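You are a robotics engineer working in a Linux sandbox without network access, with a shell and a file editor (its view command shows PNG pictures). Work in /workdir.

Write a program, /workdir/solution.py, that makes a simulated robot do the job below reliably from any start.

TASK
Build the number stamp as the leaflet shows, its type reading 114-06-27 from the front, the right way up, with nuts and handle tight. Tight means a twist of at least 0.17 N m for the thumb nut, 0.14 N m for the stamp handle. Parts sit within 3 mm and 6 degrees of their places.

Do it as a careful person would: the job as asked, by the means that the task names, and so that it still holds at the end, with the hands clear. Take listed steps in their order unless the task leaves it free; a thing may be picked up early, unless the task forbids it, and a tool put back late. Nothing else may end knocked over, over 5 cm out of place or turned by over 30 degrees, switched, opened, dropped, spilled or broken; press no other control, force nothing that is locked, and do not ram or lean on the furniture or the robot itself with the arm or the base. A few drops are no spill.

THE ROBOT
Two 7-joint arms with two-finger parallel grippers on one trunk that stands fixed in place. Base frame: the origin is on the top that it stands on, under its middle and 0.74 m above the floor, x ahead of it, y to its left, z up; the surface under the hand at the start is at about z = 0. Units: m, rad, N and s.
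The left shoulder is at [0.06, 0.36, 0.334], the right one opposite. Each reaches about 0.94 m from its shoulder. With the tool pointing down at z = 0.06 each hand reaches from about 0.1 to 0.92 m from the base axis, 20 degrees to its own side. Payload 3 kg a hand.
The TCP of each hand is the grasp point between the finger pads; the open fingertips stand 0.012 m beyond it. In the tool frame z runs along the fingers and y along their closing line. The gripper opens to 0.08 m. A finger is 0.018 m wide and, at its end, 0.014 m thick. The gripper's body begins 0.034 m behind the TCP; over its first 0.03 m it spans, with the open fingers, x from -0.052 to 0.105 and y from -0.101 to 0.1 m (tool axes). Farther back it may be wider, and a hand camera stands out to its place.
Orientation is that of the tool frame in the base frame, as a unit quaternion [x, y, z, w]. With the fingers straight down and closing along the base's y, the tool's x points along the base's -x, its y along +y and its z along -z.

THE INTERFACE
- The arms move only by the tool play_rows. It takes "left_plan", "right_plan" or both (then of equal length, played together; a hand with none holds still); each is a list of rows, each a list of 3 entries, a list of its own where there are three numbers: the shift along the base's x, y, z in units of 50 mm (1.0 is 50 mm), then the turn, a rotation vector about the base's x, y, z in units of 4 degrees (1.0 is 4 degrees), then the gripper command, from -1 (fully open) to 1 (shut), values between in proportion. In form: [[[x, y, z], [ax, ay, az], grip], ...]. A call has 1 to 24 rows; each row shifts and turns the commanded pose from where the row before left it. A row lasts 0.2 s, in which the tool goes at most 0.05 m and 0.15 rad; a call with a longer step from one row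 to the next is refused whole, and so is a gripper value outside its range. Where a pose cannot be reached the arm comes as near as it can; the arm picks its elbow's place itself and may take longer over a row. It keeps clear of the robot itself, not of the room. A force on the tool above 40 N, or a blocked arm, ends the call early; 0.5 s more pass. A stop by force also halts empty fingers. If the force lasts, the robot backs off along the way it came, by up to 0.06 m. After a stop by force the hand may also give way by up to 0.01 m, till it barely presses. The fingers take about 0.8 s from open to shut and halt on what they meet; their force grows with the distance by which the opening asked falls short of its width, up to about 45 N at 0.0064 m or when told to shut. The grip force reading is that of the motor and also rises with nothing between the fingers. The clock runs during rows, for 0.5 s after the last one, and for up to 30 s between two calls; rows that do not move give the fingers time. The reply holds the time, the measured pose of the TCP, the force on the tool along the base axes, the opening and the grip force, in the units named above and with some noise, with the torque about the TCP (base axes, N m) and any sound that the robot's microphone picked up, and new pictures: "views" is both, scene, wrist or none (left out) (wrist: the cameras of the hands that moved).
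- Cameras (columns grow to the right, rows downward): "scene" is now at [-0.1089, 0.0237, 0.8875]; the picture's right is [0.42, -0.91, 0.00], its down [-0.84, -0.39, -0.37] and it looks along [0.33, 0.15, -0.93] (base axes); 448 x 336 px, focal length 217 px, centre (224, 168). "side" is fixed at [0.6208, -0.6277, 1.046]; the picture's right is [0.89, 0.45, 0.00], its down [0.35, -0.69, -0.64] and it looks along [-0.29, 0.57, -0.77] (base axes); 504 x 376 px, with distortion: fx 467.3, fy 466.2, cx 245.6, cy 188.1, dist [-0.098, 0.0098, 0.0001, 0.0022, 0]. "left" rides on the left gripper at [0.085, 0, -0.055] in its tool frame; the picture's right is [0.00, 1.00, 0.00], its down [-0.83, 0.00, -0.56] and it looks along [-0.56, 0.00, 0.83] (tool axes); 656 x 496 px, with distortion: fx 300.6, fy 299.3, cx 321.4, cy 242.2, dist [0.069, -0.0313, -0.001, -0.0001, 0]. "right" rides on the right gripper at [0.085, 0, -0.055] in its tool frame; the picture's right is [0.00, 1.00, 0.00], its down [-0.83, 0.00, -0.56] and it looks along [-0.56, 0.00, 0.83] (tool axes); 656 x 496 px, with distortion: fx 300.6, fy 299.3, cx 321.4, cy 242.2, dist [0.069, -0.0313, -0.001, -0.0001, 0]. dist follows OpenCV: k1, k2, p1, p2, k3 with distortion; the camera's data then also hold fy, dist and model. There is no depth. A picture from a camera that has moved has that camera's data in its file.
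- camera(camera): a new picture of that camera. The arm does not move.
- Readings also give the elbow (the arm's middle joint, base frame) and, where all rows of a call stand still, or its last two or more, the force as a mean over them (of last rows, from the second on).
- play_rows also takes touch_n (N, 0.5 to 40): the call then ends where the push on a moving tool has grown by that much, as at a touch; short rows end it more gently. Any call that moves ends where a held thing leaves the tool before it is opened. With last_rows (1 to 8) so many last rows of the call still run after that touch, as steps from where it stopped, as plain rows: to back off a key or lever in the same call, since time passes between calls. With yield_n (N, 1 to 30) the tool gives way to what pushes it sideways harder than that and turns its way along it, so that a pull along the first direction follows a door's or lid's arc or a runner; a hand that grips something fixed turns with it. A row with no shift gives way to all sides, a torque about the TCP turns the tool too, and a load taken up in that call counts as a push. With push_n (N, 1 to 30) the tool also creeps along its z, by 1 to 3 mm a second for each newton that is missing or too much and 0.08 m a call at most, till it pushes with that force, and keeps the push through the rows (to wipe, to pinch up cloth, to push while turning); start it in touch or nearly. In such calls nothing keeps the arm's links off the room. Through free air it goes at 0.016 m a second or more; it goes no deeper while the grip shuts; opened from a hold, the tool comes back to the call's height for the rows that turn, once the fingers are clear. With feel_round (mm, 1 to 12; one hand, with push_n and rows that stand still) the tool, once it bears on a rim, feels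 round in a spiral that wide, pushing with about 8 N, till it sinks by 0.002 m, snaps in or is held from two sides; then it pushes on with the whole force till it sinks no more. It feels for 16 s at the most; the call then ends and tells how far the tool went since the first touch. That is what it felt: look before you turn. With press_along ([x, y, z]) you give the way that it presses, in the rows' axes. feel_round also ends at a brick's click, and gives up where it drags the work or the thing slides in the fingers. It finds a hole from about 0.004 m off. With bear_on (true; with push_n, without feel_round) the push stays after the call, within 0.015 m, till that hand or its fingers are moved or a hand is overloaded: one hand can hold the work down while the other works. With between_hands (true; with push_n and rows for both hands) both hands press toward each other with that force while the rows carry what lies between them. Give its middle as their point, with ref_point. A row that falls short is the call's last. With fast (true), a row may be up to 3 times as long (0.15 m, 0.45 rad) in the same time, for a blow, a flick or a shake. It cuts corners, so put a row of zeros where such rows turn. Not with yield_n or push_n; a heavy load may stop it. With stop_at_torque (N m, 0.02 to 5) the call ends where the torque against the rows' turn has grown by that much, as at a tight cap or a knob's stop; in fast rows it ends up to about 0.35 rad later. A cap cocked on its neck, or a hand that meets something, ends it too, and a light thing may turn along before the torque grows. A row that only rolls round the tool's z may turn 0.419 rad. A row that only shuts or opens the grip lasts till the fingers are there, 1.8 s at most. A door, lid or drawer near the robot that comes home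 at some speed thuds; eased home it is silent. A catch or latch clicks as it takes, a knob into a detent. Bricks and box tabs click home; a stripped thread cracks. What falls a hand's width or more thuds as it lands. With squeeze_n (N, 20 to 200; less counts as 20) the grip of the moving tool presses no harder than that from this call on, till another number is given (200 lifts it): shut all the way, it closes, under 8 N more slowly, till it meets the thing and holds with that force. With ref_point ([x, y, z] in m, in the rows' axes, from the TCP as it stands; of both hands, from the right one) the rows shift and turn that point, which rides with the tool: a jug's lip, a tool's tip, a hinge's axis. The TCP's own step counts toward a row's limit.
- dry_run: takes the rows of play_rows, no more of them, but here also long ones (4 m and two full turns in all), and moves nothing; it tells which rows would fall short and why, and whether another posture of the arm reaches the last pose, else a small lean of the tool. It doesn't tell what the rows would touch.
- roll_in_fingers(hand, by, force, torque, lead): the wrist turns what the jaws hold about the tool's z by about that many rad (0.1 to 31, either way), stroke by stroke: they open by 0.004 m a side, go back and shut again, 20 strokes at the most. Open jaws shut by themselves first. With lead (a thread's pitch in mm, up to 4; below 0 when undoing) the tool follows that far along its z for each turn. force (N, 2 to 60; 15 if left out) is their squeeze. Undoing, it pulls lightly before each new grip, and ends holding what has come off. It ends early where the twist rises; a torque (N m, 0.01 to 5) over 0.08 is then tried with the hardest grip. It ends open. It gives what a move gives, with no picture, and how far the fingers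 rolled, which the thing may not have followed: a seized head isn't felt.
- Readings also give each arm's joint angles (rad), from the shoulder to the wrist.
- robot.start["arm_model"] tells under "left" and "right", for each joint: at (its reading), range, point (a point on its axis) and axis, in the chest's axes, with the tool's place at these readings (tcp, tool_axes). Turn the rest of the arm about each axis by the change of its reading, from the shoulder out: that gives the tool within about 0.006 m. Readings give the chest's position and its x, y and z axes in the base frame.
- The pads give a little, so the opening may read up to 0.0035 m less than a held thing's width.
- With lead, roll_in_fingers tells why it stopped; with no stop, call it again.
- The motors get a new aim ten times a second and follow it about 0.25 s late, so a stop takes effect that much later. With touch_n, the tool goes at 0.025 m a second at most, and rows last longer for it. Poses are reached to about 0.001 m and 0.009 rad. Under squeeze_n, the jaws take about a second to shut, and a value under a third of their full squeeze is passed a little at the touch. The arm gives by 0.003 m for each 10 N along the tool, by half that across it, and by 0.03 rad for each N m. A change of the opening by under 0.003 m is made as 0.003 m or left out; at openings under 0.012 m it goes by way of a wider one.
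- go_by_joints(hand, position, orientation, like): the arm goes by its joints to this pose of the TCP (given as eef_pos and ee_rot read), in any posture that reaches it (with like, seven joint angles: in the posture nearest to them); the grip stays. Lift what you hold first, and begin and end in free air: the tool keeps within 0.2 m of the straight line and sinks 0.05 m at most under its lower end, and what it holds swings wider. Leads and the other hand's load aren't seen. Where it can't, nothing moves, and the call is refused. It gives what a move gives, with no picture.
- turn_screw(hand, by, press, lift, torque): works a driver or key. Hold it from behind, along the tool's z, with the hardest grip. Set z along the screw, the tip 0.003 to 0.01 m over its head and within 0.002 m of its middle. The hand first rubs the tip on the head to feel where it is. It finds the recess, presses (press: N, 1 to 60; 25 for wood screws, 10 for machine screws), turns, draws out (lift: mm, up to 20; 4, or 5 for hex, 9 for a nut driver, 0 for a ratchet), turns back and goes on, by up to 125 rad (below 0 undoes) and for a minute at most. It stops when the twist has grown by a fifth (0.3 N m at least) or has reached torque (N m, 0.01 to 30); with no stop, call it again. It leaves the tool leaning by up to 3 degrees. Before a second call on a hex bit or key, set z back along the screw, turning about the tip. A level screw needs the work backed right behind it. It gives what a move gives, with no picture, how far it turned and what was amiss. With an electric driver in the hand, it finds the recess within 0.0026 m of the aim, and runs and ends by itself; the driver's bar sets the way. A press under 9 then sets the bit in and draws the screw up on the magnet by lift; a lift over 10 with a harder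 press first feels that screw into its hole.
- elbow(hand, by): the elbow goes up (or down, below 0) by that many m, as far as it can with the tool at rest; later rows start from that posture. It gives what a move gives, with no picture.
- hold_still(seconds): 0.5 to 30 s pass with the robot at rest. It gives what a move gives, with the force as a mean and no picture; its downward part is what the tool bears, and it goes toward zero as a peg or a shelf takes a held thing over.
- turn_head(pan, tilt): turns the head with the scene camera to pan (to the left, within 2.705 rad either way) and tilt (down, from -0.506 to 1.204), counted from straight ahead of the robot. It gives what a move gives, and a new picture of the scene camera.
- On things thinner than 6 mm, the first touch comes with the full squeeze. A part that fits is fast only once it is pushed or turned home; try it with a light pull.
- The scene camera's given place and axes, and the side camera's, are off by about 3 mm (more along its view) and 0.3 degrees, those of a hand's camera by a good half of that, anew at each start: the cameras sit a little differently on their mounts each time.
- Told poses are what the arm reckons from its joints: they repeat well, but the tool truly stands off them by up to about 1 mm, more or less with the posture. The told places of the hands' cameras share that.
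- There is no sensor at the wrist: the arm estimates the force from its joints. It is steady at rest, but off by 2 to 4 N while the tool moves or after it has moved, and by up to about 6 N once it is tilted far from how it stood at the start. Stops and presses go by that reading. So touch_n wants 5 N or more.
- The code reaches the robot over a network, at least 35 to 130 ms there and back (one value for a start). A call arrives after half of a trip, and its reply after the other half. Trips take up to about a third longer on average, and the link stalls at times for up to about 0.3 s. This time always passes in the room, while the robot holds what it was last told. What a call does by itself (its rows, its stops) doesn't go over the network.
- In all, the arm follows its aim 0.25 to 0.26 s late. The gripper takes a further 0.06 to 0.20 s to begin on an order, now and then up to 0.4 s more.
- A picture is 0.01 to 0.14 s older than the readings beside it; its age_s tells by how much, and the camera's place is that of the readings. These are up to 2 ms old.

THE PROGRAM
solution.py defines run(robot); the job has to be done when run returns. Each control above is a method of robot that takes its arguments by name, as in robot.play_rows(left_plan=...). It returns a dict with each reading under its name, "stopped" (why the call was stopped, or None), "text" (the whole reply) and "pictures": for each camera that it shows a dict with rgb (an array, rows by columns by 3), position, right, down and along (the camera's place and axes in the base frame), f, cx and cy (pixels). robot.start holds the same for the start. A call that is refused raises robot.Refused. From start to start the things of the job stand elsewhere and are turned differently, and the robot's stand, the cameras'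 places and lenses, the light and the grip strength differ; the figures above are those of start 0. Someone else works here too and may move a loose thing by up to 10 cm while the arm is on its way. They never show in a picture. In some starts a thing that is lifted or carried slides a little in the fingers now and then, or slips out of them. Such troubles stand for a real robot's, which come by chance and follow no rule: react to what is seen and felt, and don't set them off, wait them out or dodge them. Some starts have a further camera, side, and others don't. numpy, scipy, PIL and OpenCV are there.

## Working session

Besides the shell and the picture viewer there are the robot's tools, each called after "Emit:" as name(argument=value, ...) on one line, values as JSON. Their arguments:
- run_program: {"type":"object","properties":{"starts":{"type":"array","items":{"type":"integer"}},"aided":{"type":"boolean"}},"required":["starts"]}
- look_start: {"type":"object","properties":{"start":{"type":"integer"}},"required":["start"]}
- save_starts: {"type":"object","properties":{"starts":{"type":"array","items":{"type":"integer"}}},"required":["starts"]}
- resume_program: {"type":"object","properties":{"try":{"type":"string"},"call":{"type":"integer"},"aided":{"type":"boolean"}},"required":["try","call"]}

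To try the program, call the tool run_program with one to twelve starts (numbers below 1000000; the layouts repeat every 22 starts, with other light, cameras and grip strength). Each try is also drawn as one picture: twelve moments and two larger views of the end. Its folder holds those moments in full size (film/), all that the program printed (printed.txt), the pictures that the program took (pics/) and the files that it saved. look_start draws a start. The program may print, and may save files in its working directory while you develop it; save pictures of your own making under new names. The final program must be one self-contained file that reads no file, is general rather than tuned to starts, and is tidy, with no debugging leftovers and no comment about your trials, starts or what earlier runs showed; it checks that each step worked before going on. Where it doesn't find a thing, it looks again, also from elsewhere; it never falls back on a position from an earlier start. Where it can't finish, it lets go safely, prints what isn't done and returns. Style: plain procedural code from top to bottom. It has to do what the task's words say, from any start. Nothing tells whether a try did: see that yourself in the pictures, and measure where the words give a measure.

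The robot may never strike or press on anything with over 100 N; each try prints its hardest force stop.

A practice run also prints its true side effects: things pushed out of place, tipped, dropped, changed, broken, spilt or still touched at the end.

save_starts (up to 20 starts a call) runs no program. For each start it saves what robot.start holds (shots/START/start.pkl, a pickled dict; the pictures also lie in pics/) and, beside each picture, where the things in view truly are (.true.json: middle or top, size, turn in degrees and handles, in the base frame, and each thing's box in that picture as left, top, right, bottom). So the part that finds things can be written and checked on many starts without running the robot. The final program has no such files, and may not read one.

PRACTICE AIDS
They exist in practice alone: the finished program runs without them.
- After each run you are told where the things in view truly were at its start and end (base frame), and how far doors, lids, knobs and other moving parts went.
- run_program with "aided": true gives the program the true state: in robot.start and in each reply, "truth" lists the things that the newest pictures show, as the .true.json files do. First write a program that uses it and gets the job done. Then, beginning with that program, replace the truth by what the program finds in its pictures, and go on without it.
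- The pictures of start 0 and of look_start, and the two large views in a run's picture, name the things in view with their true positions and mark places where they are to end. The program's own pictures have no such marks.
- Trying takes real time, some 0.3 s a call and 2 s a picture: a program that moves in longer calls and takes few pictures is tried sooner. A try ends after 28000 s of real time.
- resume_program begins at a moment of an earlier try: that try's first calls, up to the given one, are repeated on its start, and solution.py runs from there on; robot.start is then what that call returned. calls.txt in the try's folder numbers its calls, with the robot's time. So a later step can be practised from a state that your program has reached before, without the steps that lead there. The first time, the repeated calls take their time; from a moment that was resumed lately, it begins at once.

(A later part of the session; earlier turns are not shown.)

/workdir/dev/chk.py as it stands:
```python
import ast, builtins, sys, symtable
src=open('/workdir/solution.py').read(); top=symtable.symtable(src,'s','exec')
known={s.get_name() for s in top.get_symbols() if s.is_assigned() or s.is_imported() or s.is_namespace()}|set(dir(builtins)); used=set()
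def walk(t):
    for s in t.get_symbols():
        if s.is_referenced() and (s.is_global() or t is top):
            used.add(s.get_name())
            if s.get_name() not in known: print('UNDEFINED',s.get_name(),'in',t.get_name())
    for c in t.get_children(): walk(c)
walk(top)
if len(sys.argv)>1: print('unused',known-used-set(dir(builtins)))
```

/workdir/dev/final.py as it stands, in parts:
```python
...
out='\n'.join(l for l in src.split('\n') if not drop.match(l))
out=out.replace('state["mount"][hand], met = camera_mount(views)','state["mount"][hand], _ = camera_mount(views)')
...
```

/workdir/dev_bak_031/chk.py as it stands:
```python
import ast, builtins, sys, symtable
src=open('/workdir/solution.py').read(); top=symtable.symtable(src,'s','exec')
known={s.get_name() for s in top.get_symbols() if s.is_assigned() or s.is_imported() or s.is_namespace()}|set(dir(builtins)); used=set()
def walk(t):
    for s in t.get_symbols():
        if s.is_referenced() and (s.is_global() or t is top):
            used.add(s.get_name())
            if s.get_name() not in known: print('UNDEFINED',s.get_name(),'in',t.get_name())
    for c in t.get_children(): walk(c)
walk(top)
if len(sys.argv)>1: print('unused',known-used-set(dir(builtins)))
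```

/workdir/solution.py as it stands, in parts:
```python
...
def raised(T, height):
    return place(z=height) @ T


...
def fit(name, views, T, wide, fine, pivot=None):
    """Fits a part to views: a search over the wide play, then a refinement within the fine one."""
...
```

```bash
cd /workdir; cat > /tmp/unused.py <<'E'
import ast,sys
src=open('solution.py').read()
t=ast.parse(src)
for f in ast.walk(t):
    if isinstance(f,ast.FunctionDef):
        st={};ld=set()
        for n in ast.walk(f):
            if isinstance(n,ast.Name):
                if isinstance(n.ctx,ast.Store): st.setdefault(n.id,n.lineno)
                else: ld.add(n.id)
        for k,l in st.items():
            if k not in ld and k!='_': print(f.name,k,l, src.splitlines()[l-1].strip()[:140])
        for a in f.args.args:
            if a.arg not in ld: print('ARG',f.name,a.arg)
E
python /tmp/unused.py; cat dev/final.py
```

```text
ARG finger_edges _
screw_home met 1977 T, met = fit(name, [view], raised(home, 3), (0, 0, 5, 0, 0, 0), (0.5, 0.5, 2, 0, 0, 0))
"""Builds the plain program from the dev files: drops the debugging lines."""
import re, subprocess, sys
files='p1_base p2_motion p3_vision p4_parts p5_find p5b_hunt p6_plan p7_do p8_hand p9_job'.split()
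src=''.join(open(f'/workdir/dev/{f}.py').read() for f in files)
drop=re.compile(r'\s*(trace|tell|st|checkpoint|held_truth|begin)\(|.* and trace\(')
out='\n'.join(l for l in src.split('\n') if not drop.match(l))
out=out.replace('state["mount"][hand], met = camera_mount(views)','state["mount"][hand], _ = camera_mount(views)')
compile(out,'s','exec')
open('/workdir/solution.py','w').write(out)
subprocess.run(['python','/workdir/dev/chk.py','u'])
```

```bash
cd /workdir/dev; python - <<'E'
s=open('final.py').read()
s=s.replace("compile(out,'s','exec')","out=out.replace('T, met = fit(name, [view], raised(home, 3)','T, _ = fit(name, [view], raised(home, 3)')\ncompile(out,'s','exec')")
open('final.py','w').write(s)
E
python final.py; cd ..; python /tmp/unused.py; md5sum solution.py; cp solution.py dev/solution_clean_v1.py; sed -n 420,900p solution.py
```

```text
unused {'run', '_'}
ARG finger_edges _
82187f5a71d26d6c9d215094e33ec8ab  solution.py
    """Takes the arm to these joint angles round all that is known. Tells whether it got there."""
    if goal is not PARKED and state["parked"][OTHER[hand]] is False:
        park(OTHER[hand])
    state["parked"][hand] = False
    barred = []
    for _ in range(3):
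        route = free_route(hand, goal, barred)
        if route is None:
            return False
        for q in route:
            if not swing(hand, q):
                barred.append((joints(hand), q))
                break
        else:
            return True
        if state["reading"]["stopped"]:
            break
    return False


def go_to(hand, T):
    Q, cost = roomy_postures(hand, T, obstacles())
    if not len(Q) or box_gap(T @ tool_solids(hand), obstacles()) < 15:
        return False
    return travel(hand, Q[np.argmin(cost + detour(Q, joints(hand)) / 2)])


def rise(hand, height=LOOSE_TOP + 14):
    """Lifts the tool straight up till it and what it holds are above this height and clear of all else."""
    T = tool_pose(hand)
    lifts = np.arange(0.0, 130, 5)
    moving = np.array([raised(T, lift) for lift in lifts])[:, None] @ tool_solids(hand)
    clear = (lowest(moving) >= height) & (box_gap(moving, obstacles()) >= 12)
    if not clear[0]:
        glide(hand, raised(T, lifts[clear.argmax()] if clear.any() else 80), 15.0)


def park(hand):
    rise(hand)
    state["parked"][hand] = travel(hand, PARKED)


# ---------------------------------------------------------------- pictures

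CAMERA = np.array([[0, -0.8264, -0.5631, 85], [1, 0, 0, 0], [0, -0.5631, 0.8264, -55], [0, 0, 0, 1]])


def make_view(hand, picture, tool, gap, arms):
    """A picture with its camera's pose and a mask of the pixels that the robot itself leaves free."""
    axes = np.array([picture["right"], picture["down"], picture["along"]]).T
    tool = tool.copy()
    tool[:3, :3] = Rotation.from_matrix(axes @ CAMERA[:3, :3].T).as_matrix()
    view = {"hand": hand, "tool": tool, "gap": gap, "eye": tool @ state["mount"][hand] @ CAMERA,
            "image": cv2.GaussianBlur(np.asarray(picture["rgb"], np.float32), (0, 0), 0.6),
            "focal": np.array([picture["f"], picture.get("fy", picture["f"])]),
            "centre": np.array([picture["cx"], picture["cy"]]), "dist": picture.get("dist", np.zeros(5)),
            "held": {name: tool @ in_hand for name, in_hand in filter(None, [state["held"].get(hand)])}}
    free = np.zeros(view["image"].shape[:2], np.uint8)
    free[4:-4, 4:-4] = 1
    outlines = []
    for s in (1, -1):
        pad = corners(boxes((-8, 9, s * (gap / 2 + 0.3), s * (gap / 2 + 14.5), -7, 9)))[0]
        neck = corners(boxes((-10, 10, s * (gap / 2 + 8), s * (gap / 2 + 16), -6.5, -5)))[0]
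        root = corners(boxes((-13, 13, s * (gap / 2 + 8), s * (gap / 2 + 28), -45, -25)))[0]
        outlines += [carry(tool, pad), carry(tool, np.vstack([neck, root]))]
    round_about = np.array([d for d in itertools.product((-1, 0, 1), repeat=3) if any(d)], float)
    round_about /= norm(round_about, axis=1, keepdims=True)
    own = arm_balls(hand, arms[hand])[np.r_[LINK <= 3, True, True]]
    for *centre, radius in np.vstack([MAST, own, arm_balls(OTHER[hand], arms[OTHER[hand]])]):
        if carry(inv(view["eye"]), centre)[2] > radius + 20:
            outlines.append(centre + radius * round_about)
    for outline in outlines:
        cv2.fillConvexPoly(free, cv2.convexHull(np.round(project(view, outline)).astype(np.int32)), 0)
    view["free"] = cv2.erode(free, np.ones((3, 3), np.uint8))
    return view


def look(hand):
    picture = state["robot"].camera(camera=hand)["pictures"][hand]
    return make_view(hand, picture, tool_pose(hand), opening(hand), {h: joints(h) for h in OTHER})


def project(view, points):
    seen = carry(inv(view["eye"]), points)
    x, y = np.moveaxis(seen[..., :2] / np.maximum(seen[..., 2:], 1), -1, 0)
    k1, k2, p1, p2 = view["dist"][:4]
    r = np.minimum(x * x + y * y, 2.4)
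    bend = 1 + k1 * r + k2 * r * r
    u, v = x * bend + p2 * (r + 2 * x * x) + 2 * p1 * x * y, y * bend + p1 * (r + 2 * y * y) + 2 * p2 * x * y
    pixels = np.stack([u, v], -1) * view["focal"] + view["centre"]
    return np.where(seen[..., 2:] > 15, np.clip(pixels, -9000, 9000), -9000)


def sample(image, pixels, way=cv2.INTER_LINEAR):
    grid = pixels.reshape(len(pixels), -1, 2).astype(np.float32)
    return cv2.remap(image, grid[..., 0], grid[..., 1], way).reshape(pixels.shape[:-1] + image.shape[2:])


def is_free(view, pixels):
    return sample(view["free"], pixels, cv2.INTER_NEAREST) > 0 if pixels.size else np.zeros(pixels.shape[:-1], bool)


def entries(starts, ends, solids, inset=0.0):
    """For each box, the share of the way from each start to its end at which the box is met; above 1 where it isn't."""
    half = norm(solids[:, :3, :3], axis=1)[:, None]
    axes = solids[:, :3, :3] / half
    start, way = (starts - solids[:, None, :3, 3]) @ axes, (ends - starts) @ axes + 1e-9
    near, far = (inset - half - start) / way, (half - inset - start) / way
    enter = np.maximum(np.minimum(near, far).max(2), 0)
    return np.where(enter < np.maximum(near, far).min(2), enter, np.inf)


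def covered(points, eye, solids):
    """Whether a box stands between each point and the eye."""
    return (entries(points, eye, solids, 0.2) < 1).any(0)


def line(start, end, spacing=3.0):
    """Points along an edge, each with the edge's direction."""
    start, way = np.array(start, float), np.subtract(end, start)
    count = max(2, int(norm(way) / spacing))
    return np.c_[start + np.outer((np.arange(count) + 1) / (count + 1), way), np.tile(way / norm(way), (count, 1))]


def rectangle(x0, x1, y0, y1, z, spacing=3.0):
    ends = [(x0, y0, z), (x1, y0, z), (x1, y1, z), (x0, y1, z)]
    return np.vstack([line(ends[k - 1], ends[k], spacing) for k in range(4)])


def ring(x, z, radius, count):
    a = np.arange(count) * 2 * np.pi / count
    return np.c_[x + radius * np.cos(a), radius * np.sin(a), z + 0 * a, -np.sin(a), np.cos(a), 0 * a]


def edge_profiles(view, T, edges, reach):
    """For each edge point: its pixel, its normal, the colour steps across it and how it moves with the pose."""
    def pixels_at(pose, shift=0.0):
        return project(view, carry(pose, edges[:, :3] + shift * edges[:, 3:]))
    pixels = pixels_at(T)
    along = pixels_at(T, 0.1) - pixels
    along /= norm(along, axis=1, keepdims=True) + 1e-9
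    normal = along[:, ::-1] * [-1, 1]
    across = np.arange(-reach - 1, reach + 1.01, 0.5)
    grid = (pixels[:, None, None] + across[:, None, None] * normal[:, None, None]
            + np.array([-1.5, 0, 1.5])[:, None] * along[:, None, None])
    colours = 16 * np.sqrt(np.maximum(sample(view["image"], grid, cv2.INTER_CUBIC).mean(2), 0) + 10)
    steps = norm(colours[:, 2:] - colours[:, :-2], axis=2)
    steps *= is_free(view, grid[:, 1:-1, 1])
    motion = np.stack([((pixels_at(T @ nudge(1e-3 * unit)) - pixels) * normal).sum(1) * 1e3 for unit in np.eye(6)], 1)
    return steps, motion


def gather(views, T, edges_of, reach):
    found = [edge_profiles(view, T, edges, reach) for view in views for edges in [edges_of(view, T)] if len(edges)]
    return [np.concatenate(part) for part in zip(*found)] if found else (np.zeros((0, int(4 * reach) + 3)), np.zeros((0, 6)))


def search(views, T, edges_of, play):
    """The pose within the play (rows of steps in the part's axes) whose edges meet most colour steps."""
    _, motion = gather(views, T, edges_of, 1)
    if len(motion) < 8:
        return T
    widths = np.percentile(np.abs(motion @ play.T), 90, axis=0)
    reach = int(min(widths.sum() + 3, 70))
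    steps, motion = gather(views, T, edges_of, reach)
    steps = steps / (steps + 6)
    steps = cv2.GaussianBlur(steps, (0, 1), 1.2) - cv2.GaussianBlur(steps, (0, 1), 6)
    pick = np.linspace(0, len(steps) - 1, min(len(steps), 500)).astype(int)
    grain = max(1.5, (np.prod(2 * widths + 1) / 12000) ** (1 / len(play)))
    shares = np.array(list(itertools.product(*[np.linspace(-1, 1, 2 * int(np.ceil(w / grain)) + 1) for w in widths])))
    index = np.clip(np.rint(2 * (shares @ play @ motion[pick].T + reach) + 1), 0, steps.shape[1] - 1).astype(int)
    score = steps[pick, index].sum(1) * (1 - 0.08 * (shares ** 2).mean(1))
    return T @ nudge(shares[score.argmax()] @ play)


def refine(views, T, edges_of, play):
    """Draws the edges onto the nearest colour steps. Gives the pose and the share of edge points that found one."""
    moved, met = np.zeros(len(play)), 0.0
    for reach in (4, 3, 2, 2):
        steps, motion = gather(views, T, edges_of, reach)
        if len(steps) < 8:
            return T, 0.0
        across = np.arange(-reach, reach + 0.01, 0.5)
        peaks = np.where((steps[:, 1:-1] >= steps[:, :-2]) & (steps[:, 1:-1] > steps[:, 2:]), steps[:, 1:-1], 0)
        best = (peaks * np.exp(-(across / reach) ** 2)).argmax(1)
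        before, top, after = (steps[np.arange(len(steps)), best + k] for k in range(3))
        offset = across[best] + 0.25 * (before - after) / np.minimum(before - 2 * top + after, -1e-6)
        strength = np.where(peaks.max(1) > 2.5, np.minimum(top / 10, 1), 0)
        offset = np.clip(offset, -reach, reach)
        J, step = motion @ play.T, np.zeros(len(play))
        for _ in range(8):
            weight = strength / (1 + ((offset - J @ step) / (0.3 * reach)) ** 2)
            step = np.linalg.solve(J.T @ (weight[:, None] * J) + 2 * np.eye(len(play)), J.T @ (weight * offset) - 2 * moved)
        T, moved = T @ nudge(step @ play), moved + step
        met = np.mean(np.minimum(2 * strength, 1) * (np.abs(offset - J @ step) < 0.9))
    return T, met


# ---------------------------------------------------------------- the parts

STUD, PITCH = 100.0, 18.0
LONG, SCREWED = ("frame", "cover"), ("nut", "handle")
OVERTURNED = place(z=6) @ spin(0, np.pi)  # the cover's plate in the same place, with its stud on the other side
FINGER_EDGES = [((9.1, 1.5, 8.75), (9.3, 8.0, 8.7)), ((8.66, 9.35, 7.0), (8.72, 9.33, -7.5)),
                ((-7.45, 1.5, -6.45), (-7.68, 7.0, -6.48)), ((7.86, 7.94, -6.22), (-6.14, 7.92, -6.23)),
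                ((8.61, 14.38, 6.5), (8.68, 14.42, -5.5)), ((-9.4, 9.87, -9.6), (-10.11, 15.45, -19.28)),
                ((8.98, 17.26, -8.75), (9.73, 21.93, -16.93))]
BULB = [(8.6, 16), (11.9, 20), (14.3, 24.5), (14.75, 29), (14.4, 33), (12.5, 35.5), (10.6, 36)]


def turned(x, profile, count):
    """Rings (x, radius, z, normal) of the round surface that a smooth profile of (radius, z) sweeps."""
    curve = CubicSpline(np.arange(len(profile)), profile)
    along = np.linspace(0, len(profile) - 1, count)
    return np.c_[np.full(count, x), curve(along), curve(along, 1)[:, ::-1] * [1, -1]]


def silhouette(rings, eye):
    """The points, with directions, where the sight from an eye grazes a round surface."""
    x, radius, z, outward, upward = rings.T
    bearing, far = np.arctan2(eye[1], eye[0] - x), np.hypot(eye[1], eye[0] - x)
    cosine = (radius - upward * (eye[2] - z) / np.maximum(outward, 1e-6)) / np.maximum(far, 1e-6)
    found = []
    for s in (1, -1):
        a = bearing + s * np.arccos(np.clip(cosine, -1, 1))
        points = np.c_[x + radius * np.cos(a), radius * np.sin(a), z]
        ways = np.cross(eye - points, np.c_[outward * np.cos(a), outward * np.sin(a), upward])
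        found.append(np.c_[points, ways / norm(ways, axis=1, keepdims=True)][np.abs(cosine) < 1])
    return np.vstack(found)


def drums(*steps):
    """Boxes that together fill round bodies, each given as x, radius, z0, z1."""
    return np.concatenate([place(x) @ spin(2, np.arange(6) * np.pi / 6) @ boxes((-0.966 * r, 0.966 * r, -0.26 * r, 0.26 * r, z0, z1))
                           for x, r, z0, z1 in steps])


def outline(spans, edges, skin=(), **paint):
    """A part's boxes, its sharp edges, its round surfaces, and the boxes that show, by colour and all together."""
    paint = {colour: boxes(*spans) if solids is None else solids for colour, solids in paint.items()}
    return {"solids": boxes(*spans), "edges": np.vstack(edges), "skin": np.vstack([np.zeros((0, 5)), *skin]), "paint": paint,
            "screens": np.concatenate(list(paint.values()))}


def jig_shape():
    spans = [(-129.5, 129.5, -34, 34, 0, 13.8), (-118.5, 118.5, 16.9, 20.2, 0, 23.7), (-152, 152, -11.5, 11.5, 0, 4)]
    edges = [rectangle(-129.3, 129.3, -33.9, 33.9, 13.8, 4), rectangle(-129.5, 129.5, -34, 34, 0, 6)]
    for s in (1, -1):
        spans += [(s * 10.6, s * 118.5, -20.2, -16.9, 0, 23.7), (s * 115, s * 118.5, -20.2, 20.2, 0, 23.7),
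                  (s * 88, s * 115, -16.9, 16.9, 0, 16.8), (s * 137, s * 147, -5, 5, 0, 7)]
        edges += [line((s * 88.1, -16.9, 16.8), (s * 88.1, 16.9, 16.8)), line((s * 152, -11.5, 3), (s * 152, 11.5, 3))]
        edges += [line((s * 130, y, 3), (s * 152, y, 3)) for y in (-11.5, 11.5)]
        for x, y in ((118.5, 20.2), (115, 16.9)):
            edges += [line((0, y, 23.6), (s * x, y, 23.6), 4), line((s * 10.6, -y, 23.6), (s * x, -y, 23.6), 4),
                      line((s * x, -y, 23.6), (s * x, y, 23.6), 2)]
    return outline(spans, edges, slate=None)


def frame_shape():
    spans = [(-114, 114, -16, 16, 0, 14.8), (-9, 9, -30, -16, 0, 6)]
    edges = [rectangle(-114, 114, -16, 16, 14.7), rectangle(-114, 114, -16, 16, 0, 5), rectangle(-9, 9, -30, -15, 5.8, 2),
             rectangle(-9, 9, -30, -16, 0, 2)]
    edges += [rectangle(k * PITCH - x, k * PITCH + x, -y, y, z) for k in range(-4, 5) for x, y, z in ((7.5, 10.5, 14.7), (7.4, 7.2, 0))]
    skin, yellow, grey = [], spans[:1], []
    for x in (-STUD, STUD):
        spans += [(x - 7.3, x + 7.3, -7.3, 7.3, 0, 33.2), (x - 3, x + 3, -3, 3, 0, 46)]
        yellow.append((x - 5.3, x + 5.3, -5.3, 5.3, 1, 33.2))
        grey.append((x - 2.2, x + 2.2, -2.2, 2.2, 1, 45))
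        edges += [ring(x, 33.2, 7.2, 16), ring(x, 46, 2.1, 8)]
        skin += [turned(x, [(7.3, 17), (7.3, 32)], 7), turned(x, [(3, 35), (3, 44)], 6)]
    return outline(spans, edges, skin, yellow=boxes(*yellow), red=boxes(spans[1]), grey=boxes(*grey))


def type_shape():
    edges = [rectangle(-6.1, 6.1, -8.75, 8.75, 36, 1.2), rectangle(-7, 7, -10, 10, 4.9, 1.5), rectangle(-5, 5, -6, 6, 0, 2)]
    edges += [line((x, y, 5), (x, y, 35), 2.5) for x in (-6.9, 6.9) for y in (-9.9, 9.9)]
    return outline([(-7, 7, -10, 10, 0, 36)], edges, beech=boxes((-7, 7, -10, 10, 4.9, 36)), red=boxes((-5, 5, -6, 6, 0, 5)),
                   grey=boxes((-6, 6, -8.7, 8.7, 35, 36.1), (-6, 6, -10.1, -9, 19, 35)))


def cover_shape():
    edges = [rectangle(-114, 114, -15, 15, 5.5), rectangle(-114, 114, -15, 15, 0.5, 6), ring(0, 8.4, 6.4, 32),
             ring(-STUD, 5.5, 3.5, 16), ring(STUD, 5.5, 3.5, 16)]
    return outline([(-114, 114, -15, 15, 0, 5.5), (-6.5, 6.5, -6.5, 6.5, 0, 8.4), (-3, 3, -3, 3, 0, 15)], edges,
                   clear=boxes((-114, 114, -15, 15, 0.5, 5.5)))


def nut_shape():
    edges = [ring(0, 15, 10.6, 48), ring(0, 15, 3, 24), ring(0, 4.3, 11, 32), ring(0, 0, 8, 32), ring(0, 0, 3, 24)]
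    return outline([(-11.5, 11.5, -11.5, 11.5, 4, 15), (-8, 8, -8, 8, 0, 4)], edges,
                   [turned(0, [(11.4, 5), (11.4, 14)], 6), turned(0, [(8, 1), (8, 3)], 2)], grey=drums((0, 10.8, 4.3, 15), (0, 8, 0, 4.3)))


def handle_shape():
    return outline([(-9, 9, -9, 9, 0, 18), (-15, 15, -15, 15, 18, 36)], [ring(0, 0, 9, 32)],
                   [turned(0, BULB, 60), turned(0, [(9, 1), (9, 9)], 6)],
                   red=drums((0, 8.5, 0, 20), (0, 11.5, 20, 35), (0, 14, 24.5, 33)))


def leaflet_shape():
    board = place(y=-96.5) @ spin(0, -0.47) @ boxes((-210, 210, 0, 5, 0, 297))
    part = outline([(-210, 210, -96, 97, 0, 3), (-210, 210, -20, 97, 0, 150)], [line((-210, -96.5, 2), (210, -96.5, 2), 6)]
                   + [line((x, -96.5, 2), (x, 38, 265), 6) for x in (-210, 210)], grey=board)
    return {**part, "solids": np.concatenate([part["solids"], board])}


SHAPES = {
    "jig": jig_shape(), "frame": frame_shape(), "type": type_shape(), "cover": cover_shape(), "nut": nut_shape(),
    "handle": handle_shape(), "leaflet": leaflet_shape(),
    "rack": outline([(-90, 90, -80, 80, 0, 16)], [rectangle(-90, 90, -80, 80, 16, 5), rectangle(-90, 90, -80, 80, 0, 8)], oak=None),
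    "rest": outline([(-66, -54, -23, 23, 0, 12), (54, 66, -23, 23, 0, 12), (-54, 54, -5, 5, 0, 4)],
                    [rectangle(-66, -54, -23, 23, 12), rectangle(54, 66, -23, 23, 12), rectangle(-54, 54, -5, 5, 4)], oak=None),
}


def kind(name):
    return name.split()[0]


def shape(name):
    return SHAPES[kind(name)]


def edges_facing(name, eye):
    """The edges that a part shows to an eye, which is given in the part's axes."""
    edges = np.vstack([shape(name)["edges"], silhouette(shape(name)["skin"], eye)])
    if name == "handle" and norm(eye[:2]) < 0.3 * abs(eye[2] - 29):
        edges = np.vstack([edges, ring(0, 29, 14.75, 48)])
    edges = edges[~covered(edges[:, :3], eye, shape(name)["screens"])]
    if name == "cover" and eye[2] < 0:
        edges = np.vstack([edges, ring(0, 5.5, 6.4, 32), ring(-STUD, 0.5, 3.5, 16), ring(STUD, 0.5, 3.5, 16)])
    return edges


def edges_in_sight(name):
    """Gives the function that lists which of a part's edges a view shows when the part has a pose."""
    def edges_of(view, T):
        edges = edges_facing(name, carry(inv(T), view["eye"][:3, 3]))
        edges = edges[is_free(view, project(view, carry(T, edges[:, :3])))]
        others = [P @ shape(other)["screens"] for other, P in {**state["places"], **view["held"]}.items()
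                  if other != name and other != "cover" and norm(P[:3, 3] - T[:3, 3]) < 330]
        return edges[~covered(carry(T, edges[:, :3]), view["eye"][:3, 3], np.concatenate([boxes()] + others))]
    return edges_of


def play_about(T, pivot, sizes):
    """Steps of these sizes along and about a pivot pose's axes, written in the axes of the part at T."""
    local = inv(T) @ pivot
    shifts = np.c_[local[:3, :3].T, np.zeros((3, 3))]
    turns = np.c_[np.cross(local[:3, 3], local[:3, :3].T), local[:3, :3].T]
    return (np.vstack([shifts, turns]) * np.array(sizes)[:, None])[np.nonzero(sizes)]


def fit(name, views, T, wide, fine, pivot=None):
    """Fits a part to views: a search over the wide play, then a refinement within the fine one."""
    edges_of = edges_in_sight(name)
    if pivot is None:
        pivot = place(*T[:3, 3], yaw_of(T))
    if any(wide):
        T = search(views, T, edges_of, play_about(T, pivot, wide))
    return refine(views, T, edges_of, play_about(T, pivot, fine))


def finger_edges(view, _):
    half = [0, view["gap"] / 2, 0]
    return np.vstack([line(np.add(a, half) * [1, s, 1], np.add(b, half) * [1, s, 1], 1.2)
                      for s in (1, -1) for a, b in FINGER_EDGES])


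def camera_mount(views):
    """How the camera sits on its mount, found from where its own fingers show, and how well they fit."""
    bare = [{**view, "eye": CAMERA, "free": np.ones_like(view["free"])} for view in views]
    T = search(bare, np.eye(4), finger_edges, np.diag([4.5, 4.5, 5.5, 0, 0, 0])[:3])
    T, met = refine(bare, T, finger_edges, np.diag([2, 2, 2, 0.003, 0.003, 0.003]))
    return inv(T), met


# ---------------------------------------------------------------- finding things

BENCH = (-110.0, 720.0, -820.0, 820.0)
LOOKS = {  # height of the face that shows; its colour and spread; its patch; the plain patch round it; the play
    "leaflet": (8, (0.45, 0.25, 0.14), (0.3, 0.08, 0.08), (-205, 205, -94, -70), (-225, 225, -120, -70), (12, 12, 0, 0, 0, 0.05)),
    "jig": (14, (-0.4, 0.25, 0.26), (0.4, 0.1, 0.1), (-128, 128, -33, 33), (-140, 140, -45, 45), (7, 7, 0, 0, 0, 0.05)),
    "rack": (16, (0.0, 0.48, -0.07), (0.5, 0.13, 0.15), (-88, 88, -78, 78), (-102, 102, -92, 92), (8, 8, 0, 0, 0, 0.07)),
    "frame": (12, (0.05, 0.44, -0.6), (0.9, 0.25, 0.3), (-113, 113, -15, 15), (-124, 124, -26, 26), (8, 7, 0, 0, 0, 0.05)),
    "rest": (8, (0.2, 0.4, -0.03), (0.4, 0.13, 0.13), (-66, 66, -23, 23), (-78, 78, -33, 33), (8, 6, 0, 0, 0, 0.07)),
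    "handle": (30, (-0.2, 1.05, 0.16), (0.7, 0.35, 0.2), (-10, 10, -10, 10), (-22, 22, -22, 22), (8, 8, 0, 0, 0, 0)),
    "cover": (8, (0.14, 0.07, 0.14), (0.25, 0.07, 0.05), (-112, 112, -13, 13), (-124, 124, -27, 27), (12, 7, 0, 0, 0, 0.06)),
    "nut": (15, (0.4, 0.24, 0.2), (0.45, 0.08, 0.08), (-9, 9, -9, 9), (-17, 17, -17, 17), (5, 5, 0, 0, 0, 0)),
    "type": (41, (0.55, 0.28, 0.14), (0.35, 0.1, 0.09), (-5, 5, -8, 8), (-11, 11, -14, 14), (3, 3, 0, 0, 0, 0.2)),
}
LIES_ON = {"cover": ("jig", "rest", "nut", "frame", "rack"), "rest": ("cover",), "jig": ("frame", "cover"), "frame": ("jig",),
           "type": ("jig", "frame", "rack")}
POCKETS = [place(x, y, 5) for y in (-56, 0, 56) for x in (-69, -23, 23, 69)]
STROKES = {  # the middle lines of the signs on the labels
    "-": [(-3.2, 0), (3.2, 0)],
    "0": [(0, 6.7), (2.3, 5.5), (3, 1.4), (2.3, -2.7), (0, -3.8), (-2.3, -2.7), (-3, 1.4), (-2.3, 5.5), (0, 6.7)],
    "1": [(-3, 4.5), (0.3, 6.7), (0.3, -3.7), (-3.2, -3.7), (3.4, -3.7)],
    "2": [(-3, 4.5), (-1.6, 6.4), (1.2, 6.5), (2.9, 4.8), (2.4, 2.5), (-2.2, -1.7), (-3.2, -3.7), (3.3, -3.7)],
    "3": [(-3, 4.8), (-1.5, 6.5), (1.3, 6.5), (2.8, 4.8), (2, 2.5), (-0.5, 1.6), (2.4, 0.6), (3.1, -1.7), (1.5, -3.7),
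          (-1.5, -3.7), (-3.2, -1.9)],
    "4": [(2, -3.9), (2, 6.6), (1.2, 6.6), (-3.7, -1.3), (3.8, -1.3)],
    "5": [(2.8, 6.5), (-2.4, 6.5), (-2.7, 1.9), (0.5, 2.7), (2.8, 1.3), (3.1, -1.4), (1.3, -3.7), (-1.5, -3.7), (-3.1, -2.2)],
    "6": [(2.8, 5.2), (1, 6.7), (-1.6, 6), (-3, 2.5), (-2.7, -2), (0, -3.8), (2.6, -2.6), (3, 0.3), (1, 2.5), (-2.8, 1)],
    "7": [(-3.3, 6.5), (3.2, 6.5), (0.3, 1.5), (-1, -3.8)],
    "8": [(0, 1.7), (2.3, 2.8), (2.7, 5.2), (0, 6.8), (-2.7, 5.2), (-2.3, 2.8), (2.6, 0.4), (3, -2.2), (0, -3.9), (-3, -2.2),
          (-2.6, 0.4), (0, 1.7)],
    "9": [(-2.8, -2.4), (-1, -3.9), (1.6, -3.2), (3, 0.3), (2.7, 4.8), (0, 6.6), (-2.6, 5.4), (-3, 2.5), (-1, 0.3), (2.8, 1.8)],
}


def tints(view):
    """Each pixel's brightness, redness and blueness, counted from the green of the bench."""
    if "tints" not in view:
        image = view["image"]
        red, green, blue = np.moveaxis(image, 2, 0)
        bench = image[(green > 1.12 * red) & (green > 1.1 * blue) & (view["free"] > 0)]
        bench = np.median(bench, axis=0) if len(bench) > 2000 else np.array([92, 120, 94])
        red, green, blue = np.moveaxis(np.log((image + 8) / (bench + 8)), 2, 0)
        view["tints"] = np.stack([(red + green + blue) / 3, red - green, blue - green], 2).astype(np.float32)
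    return view["tints"]


def likeness(views, points, name):
    """How much each point has a part's colour, as a mean over the views that see it."""
    colour, spread = LOOKS[kind(name)][1:3]
    total, count = np.zeros(points.shape[:-1]), np.zeros(points.shape[:-1])
    for view in views:
        pixels = project(view, points)
        seen = is_free(view, pixels)
        total += seen * np.exp(-0.5 * (((sample(tints(view), pixels) - colour) / spread) ** 2).sum(-1))
        count += seen
    return total / np.maximum(count, 1)


def open_ground(name, corner, cell, size):
    """A map of the cells that belong neither to the robot nor to a thing that the part can't lie on."""
    ground = np.ones(size, np.uint8)
    for ball in [MAST[0], *foot_balls("left"), *foot_balls("right")]:
        cv2.circle(ground, np.int32((ball[:2] - corner)[::-1] / cell), int((ball[3] + 10) / cell), 0, -1)
    for other, P in state["places"].items():
        if other != name and kind(other) not in LIES_ON.get(kind(name), ()):
            solids = boxes((-230, 230, -96, 300, 0, 1)) if other == "leaflet" else shape(other)["solids"]
            for outline_points in corners(P @ solids):
                cv2.fillConvexPoly(ground, cv2.convexHull(np.int32(np.rint((outline_points[:, 1::-1] - corner[::-1]) / cell))), 0)
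    return cv2.erode(ground, np.ones((3, 3), np.uint8))


def patches(name, views, region, count, height=None):
    """The level poses within a region at which a part's colour fills its outline best, with their scores."""
    z, _, _, inner, outer, _ = LOOKS[kind(name)]
    cell = 3.0 if inner[1] > 50 else 1.5
    x, y = np.meshgrid(np.arange(*region[:2], cell), np.arange(*region[2:], cell), indexing="ij")
    alike = likeness(views, np.stack([x, y, 0 * x + (height or z)], 2), name).astype(np.float32)
    alike *= open_ground(name, np.array(region[::2]), cell, x.shape)
    half = int(np.hypot(outer[0], outer[2]) / cell) + 1
    u, v = np.mgrid[-half:half + 1, -half:half + 1] * cell
    yaws = {"nut": [0], "handle": [0], "type": np.radians(np.arange(-180, 0, 15))}.get(kind(name), np.radians(np.arange(-180, 0, 4)))
    scores = []
    for yaw in yaws:
        a, b = u * np.cos(yaw) + v * np.sin(yaw), v * np.cos(yaw) - u * np.sin(yaw)
        within, about = ((a >= x0) & (a <= x1) & (b >= y0) & (b <= y1) for x0, x1, y0, y1 in (inner, outer))
        if name == "rest":
            within &= (np.abs(a) > 54) | (np.abs(b) < 5)
        kernel = within / within.sum() - (about & ~within) / (about & ~within).sum()
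        scores.append(cv2.filter2D(alike, -1, kernel, borderType=cv2.BORDER_CONSTANT))
    best, turn = np.max(scores, axis=0), np.argmax(scores, axis=0)
    found = []
    while len(found) < count and best.max() > 0.1:
        i = np.unravel_index(best.argmax(), best.shape)
        found.append((float(best[i]), place(x[i], y[i], 0, yaws[turn[i]])))
        best[np.hypot(x - x[i], y - y[i]) < max(15, inner[1] / 4)] = -1
    return found


def bench_region(views):
    """The limits in x and y of the green top that the robot stands on."""
    xs, ys = np.arange(*BENCH[:2], 10), np.arange(*BENCH[2:], 10)
    x, y = np.meshgrid(xs, ys, indexing="ij")
    green = np.zeros(x.shape, bool)
    for view in views:
```

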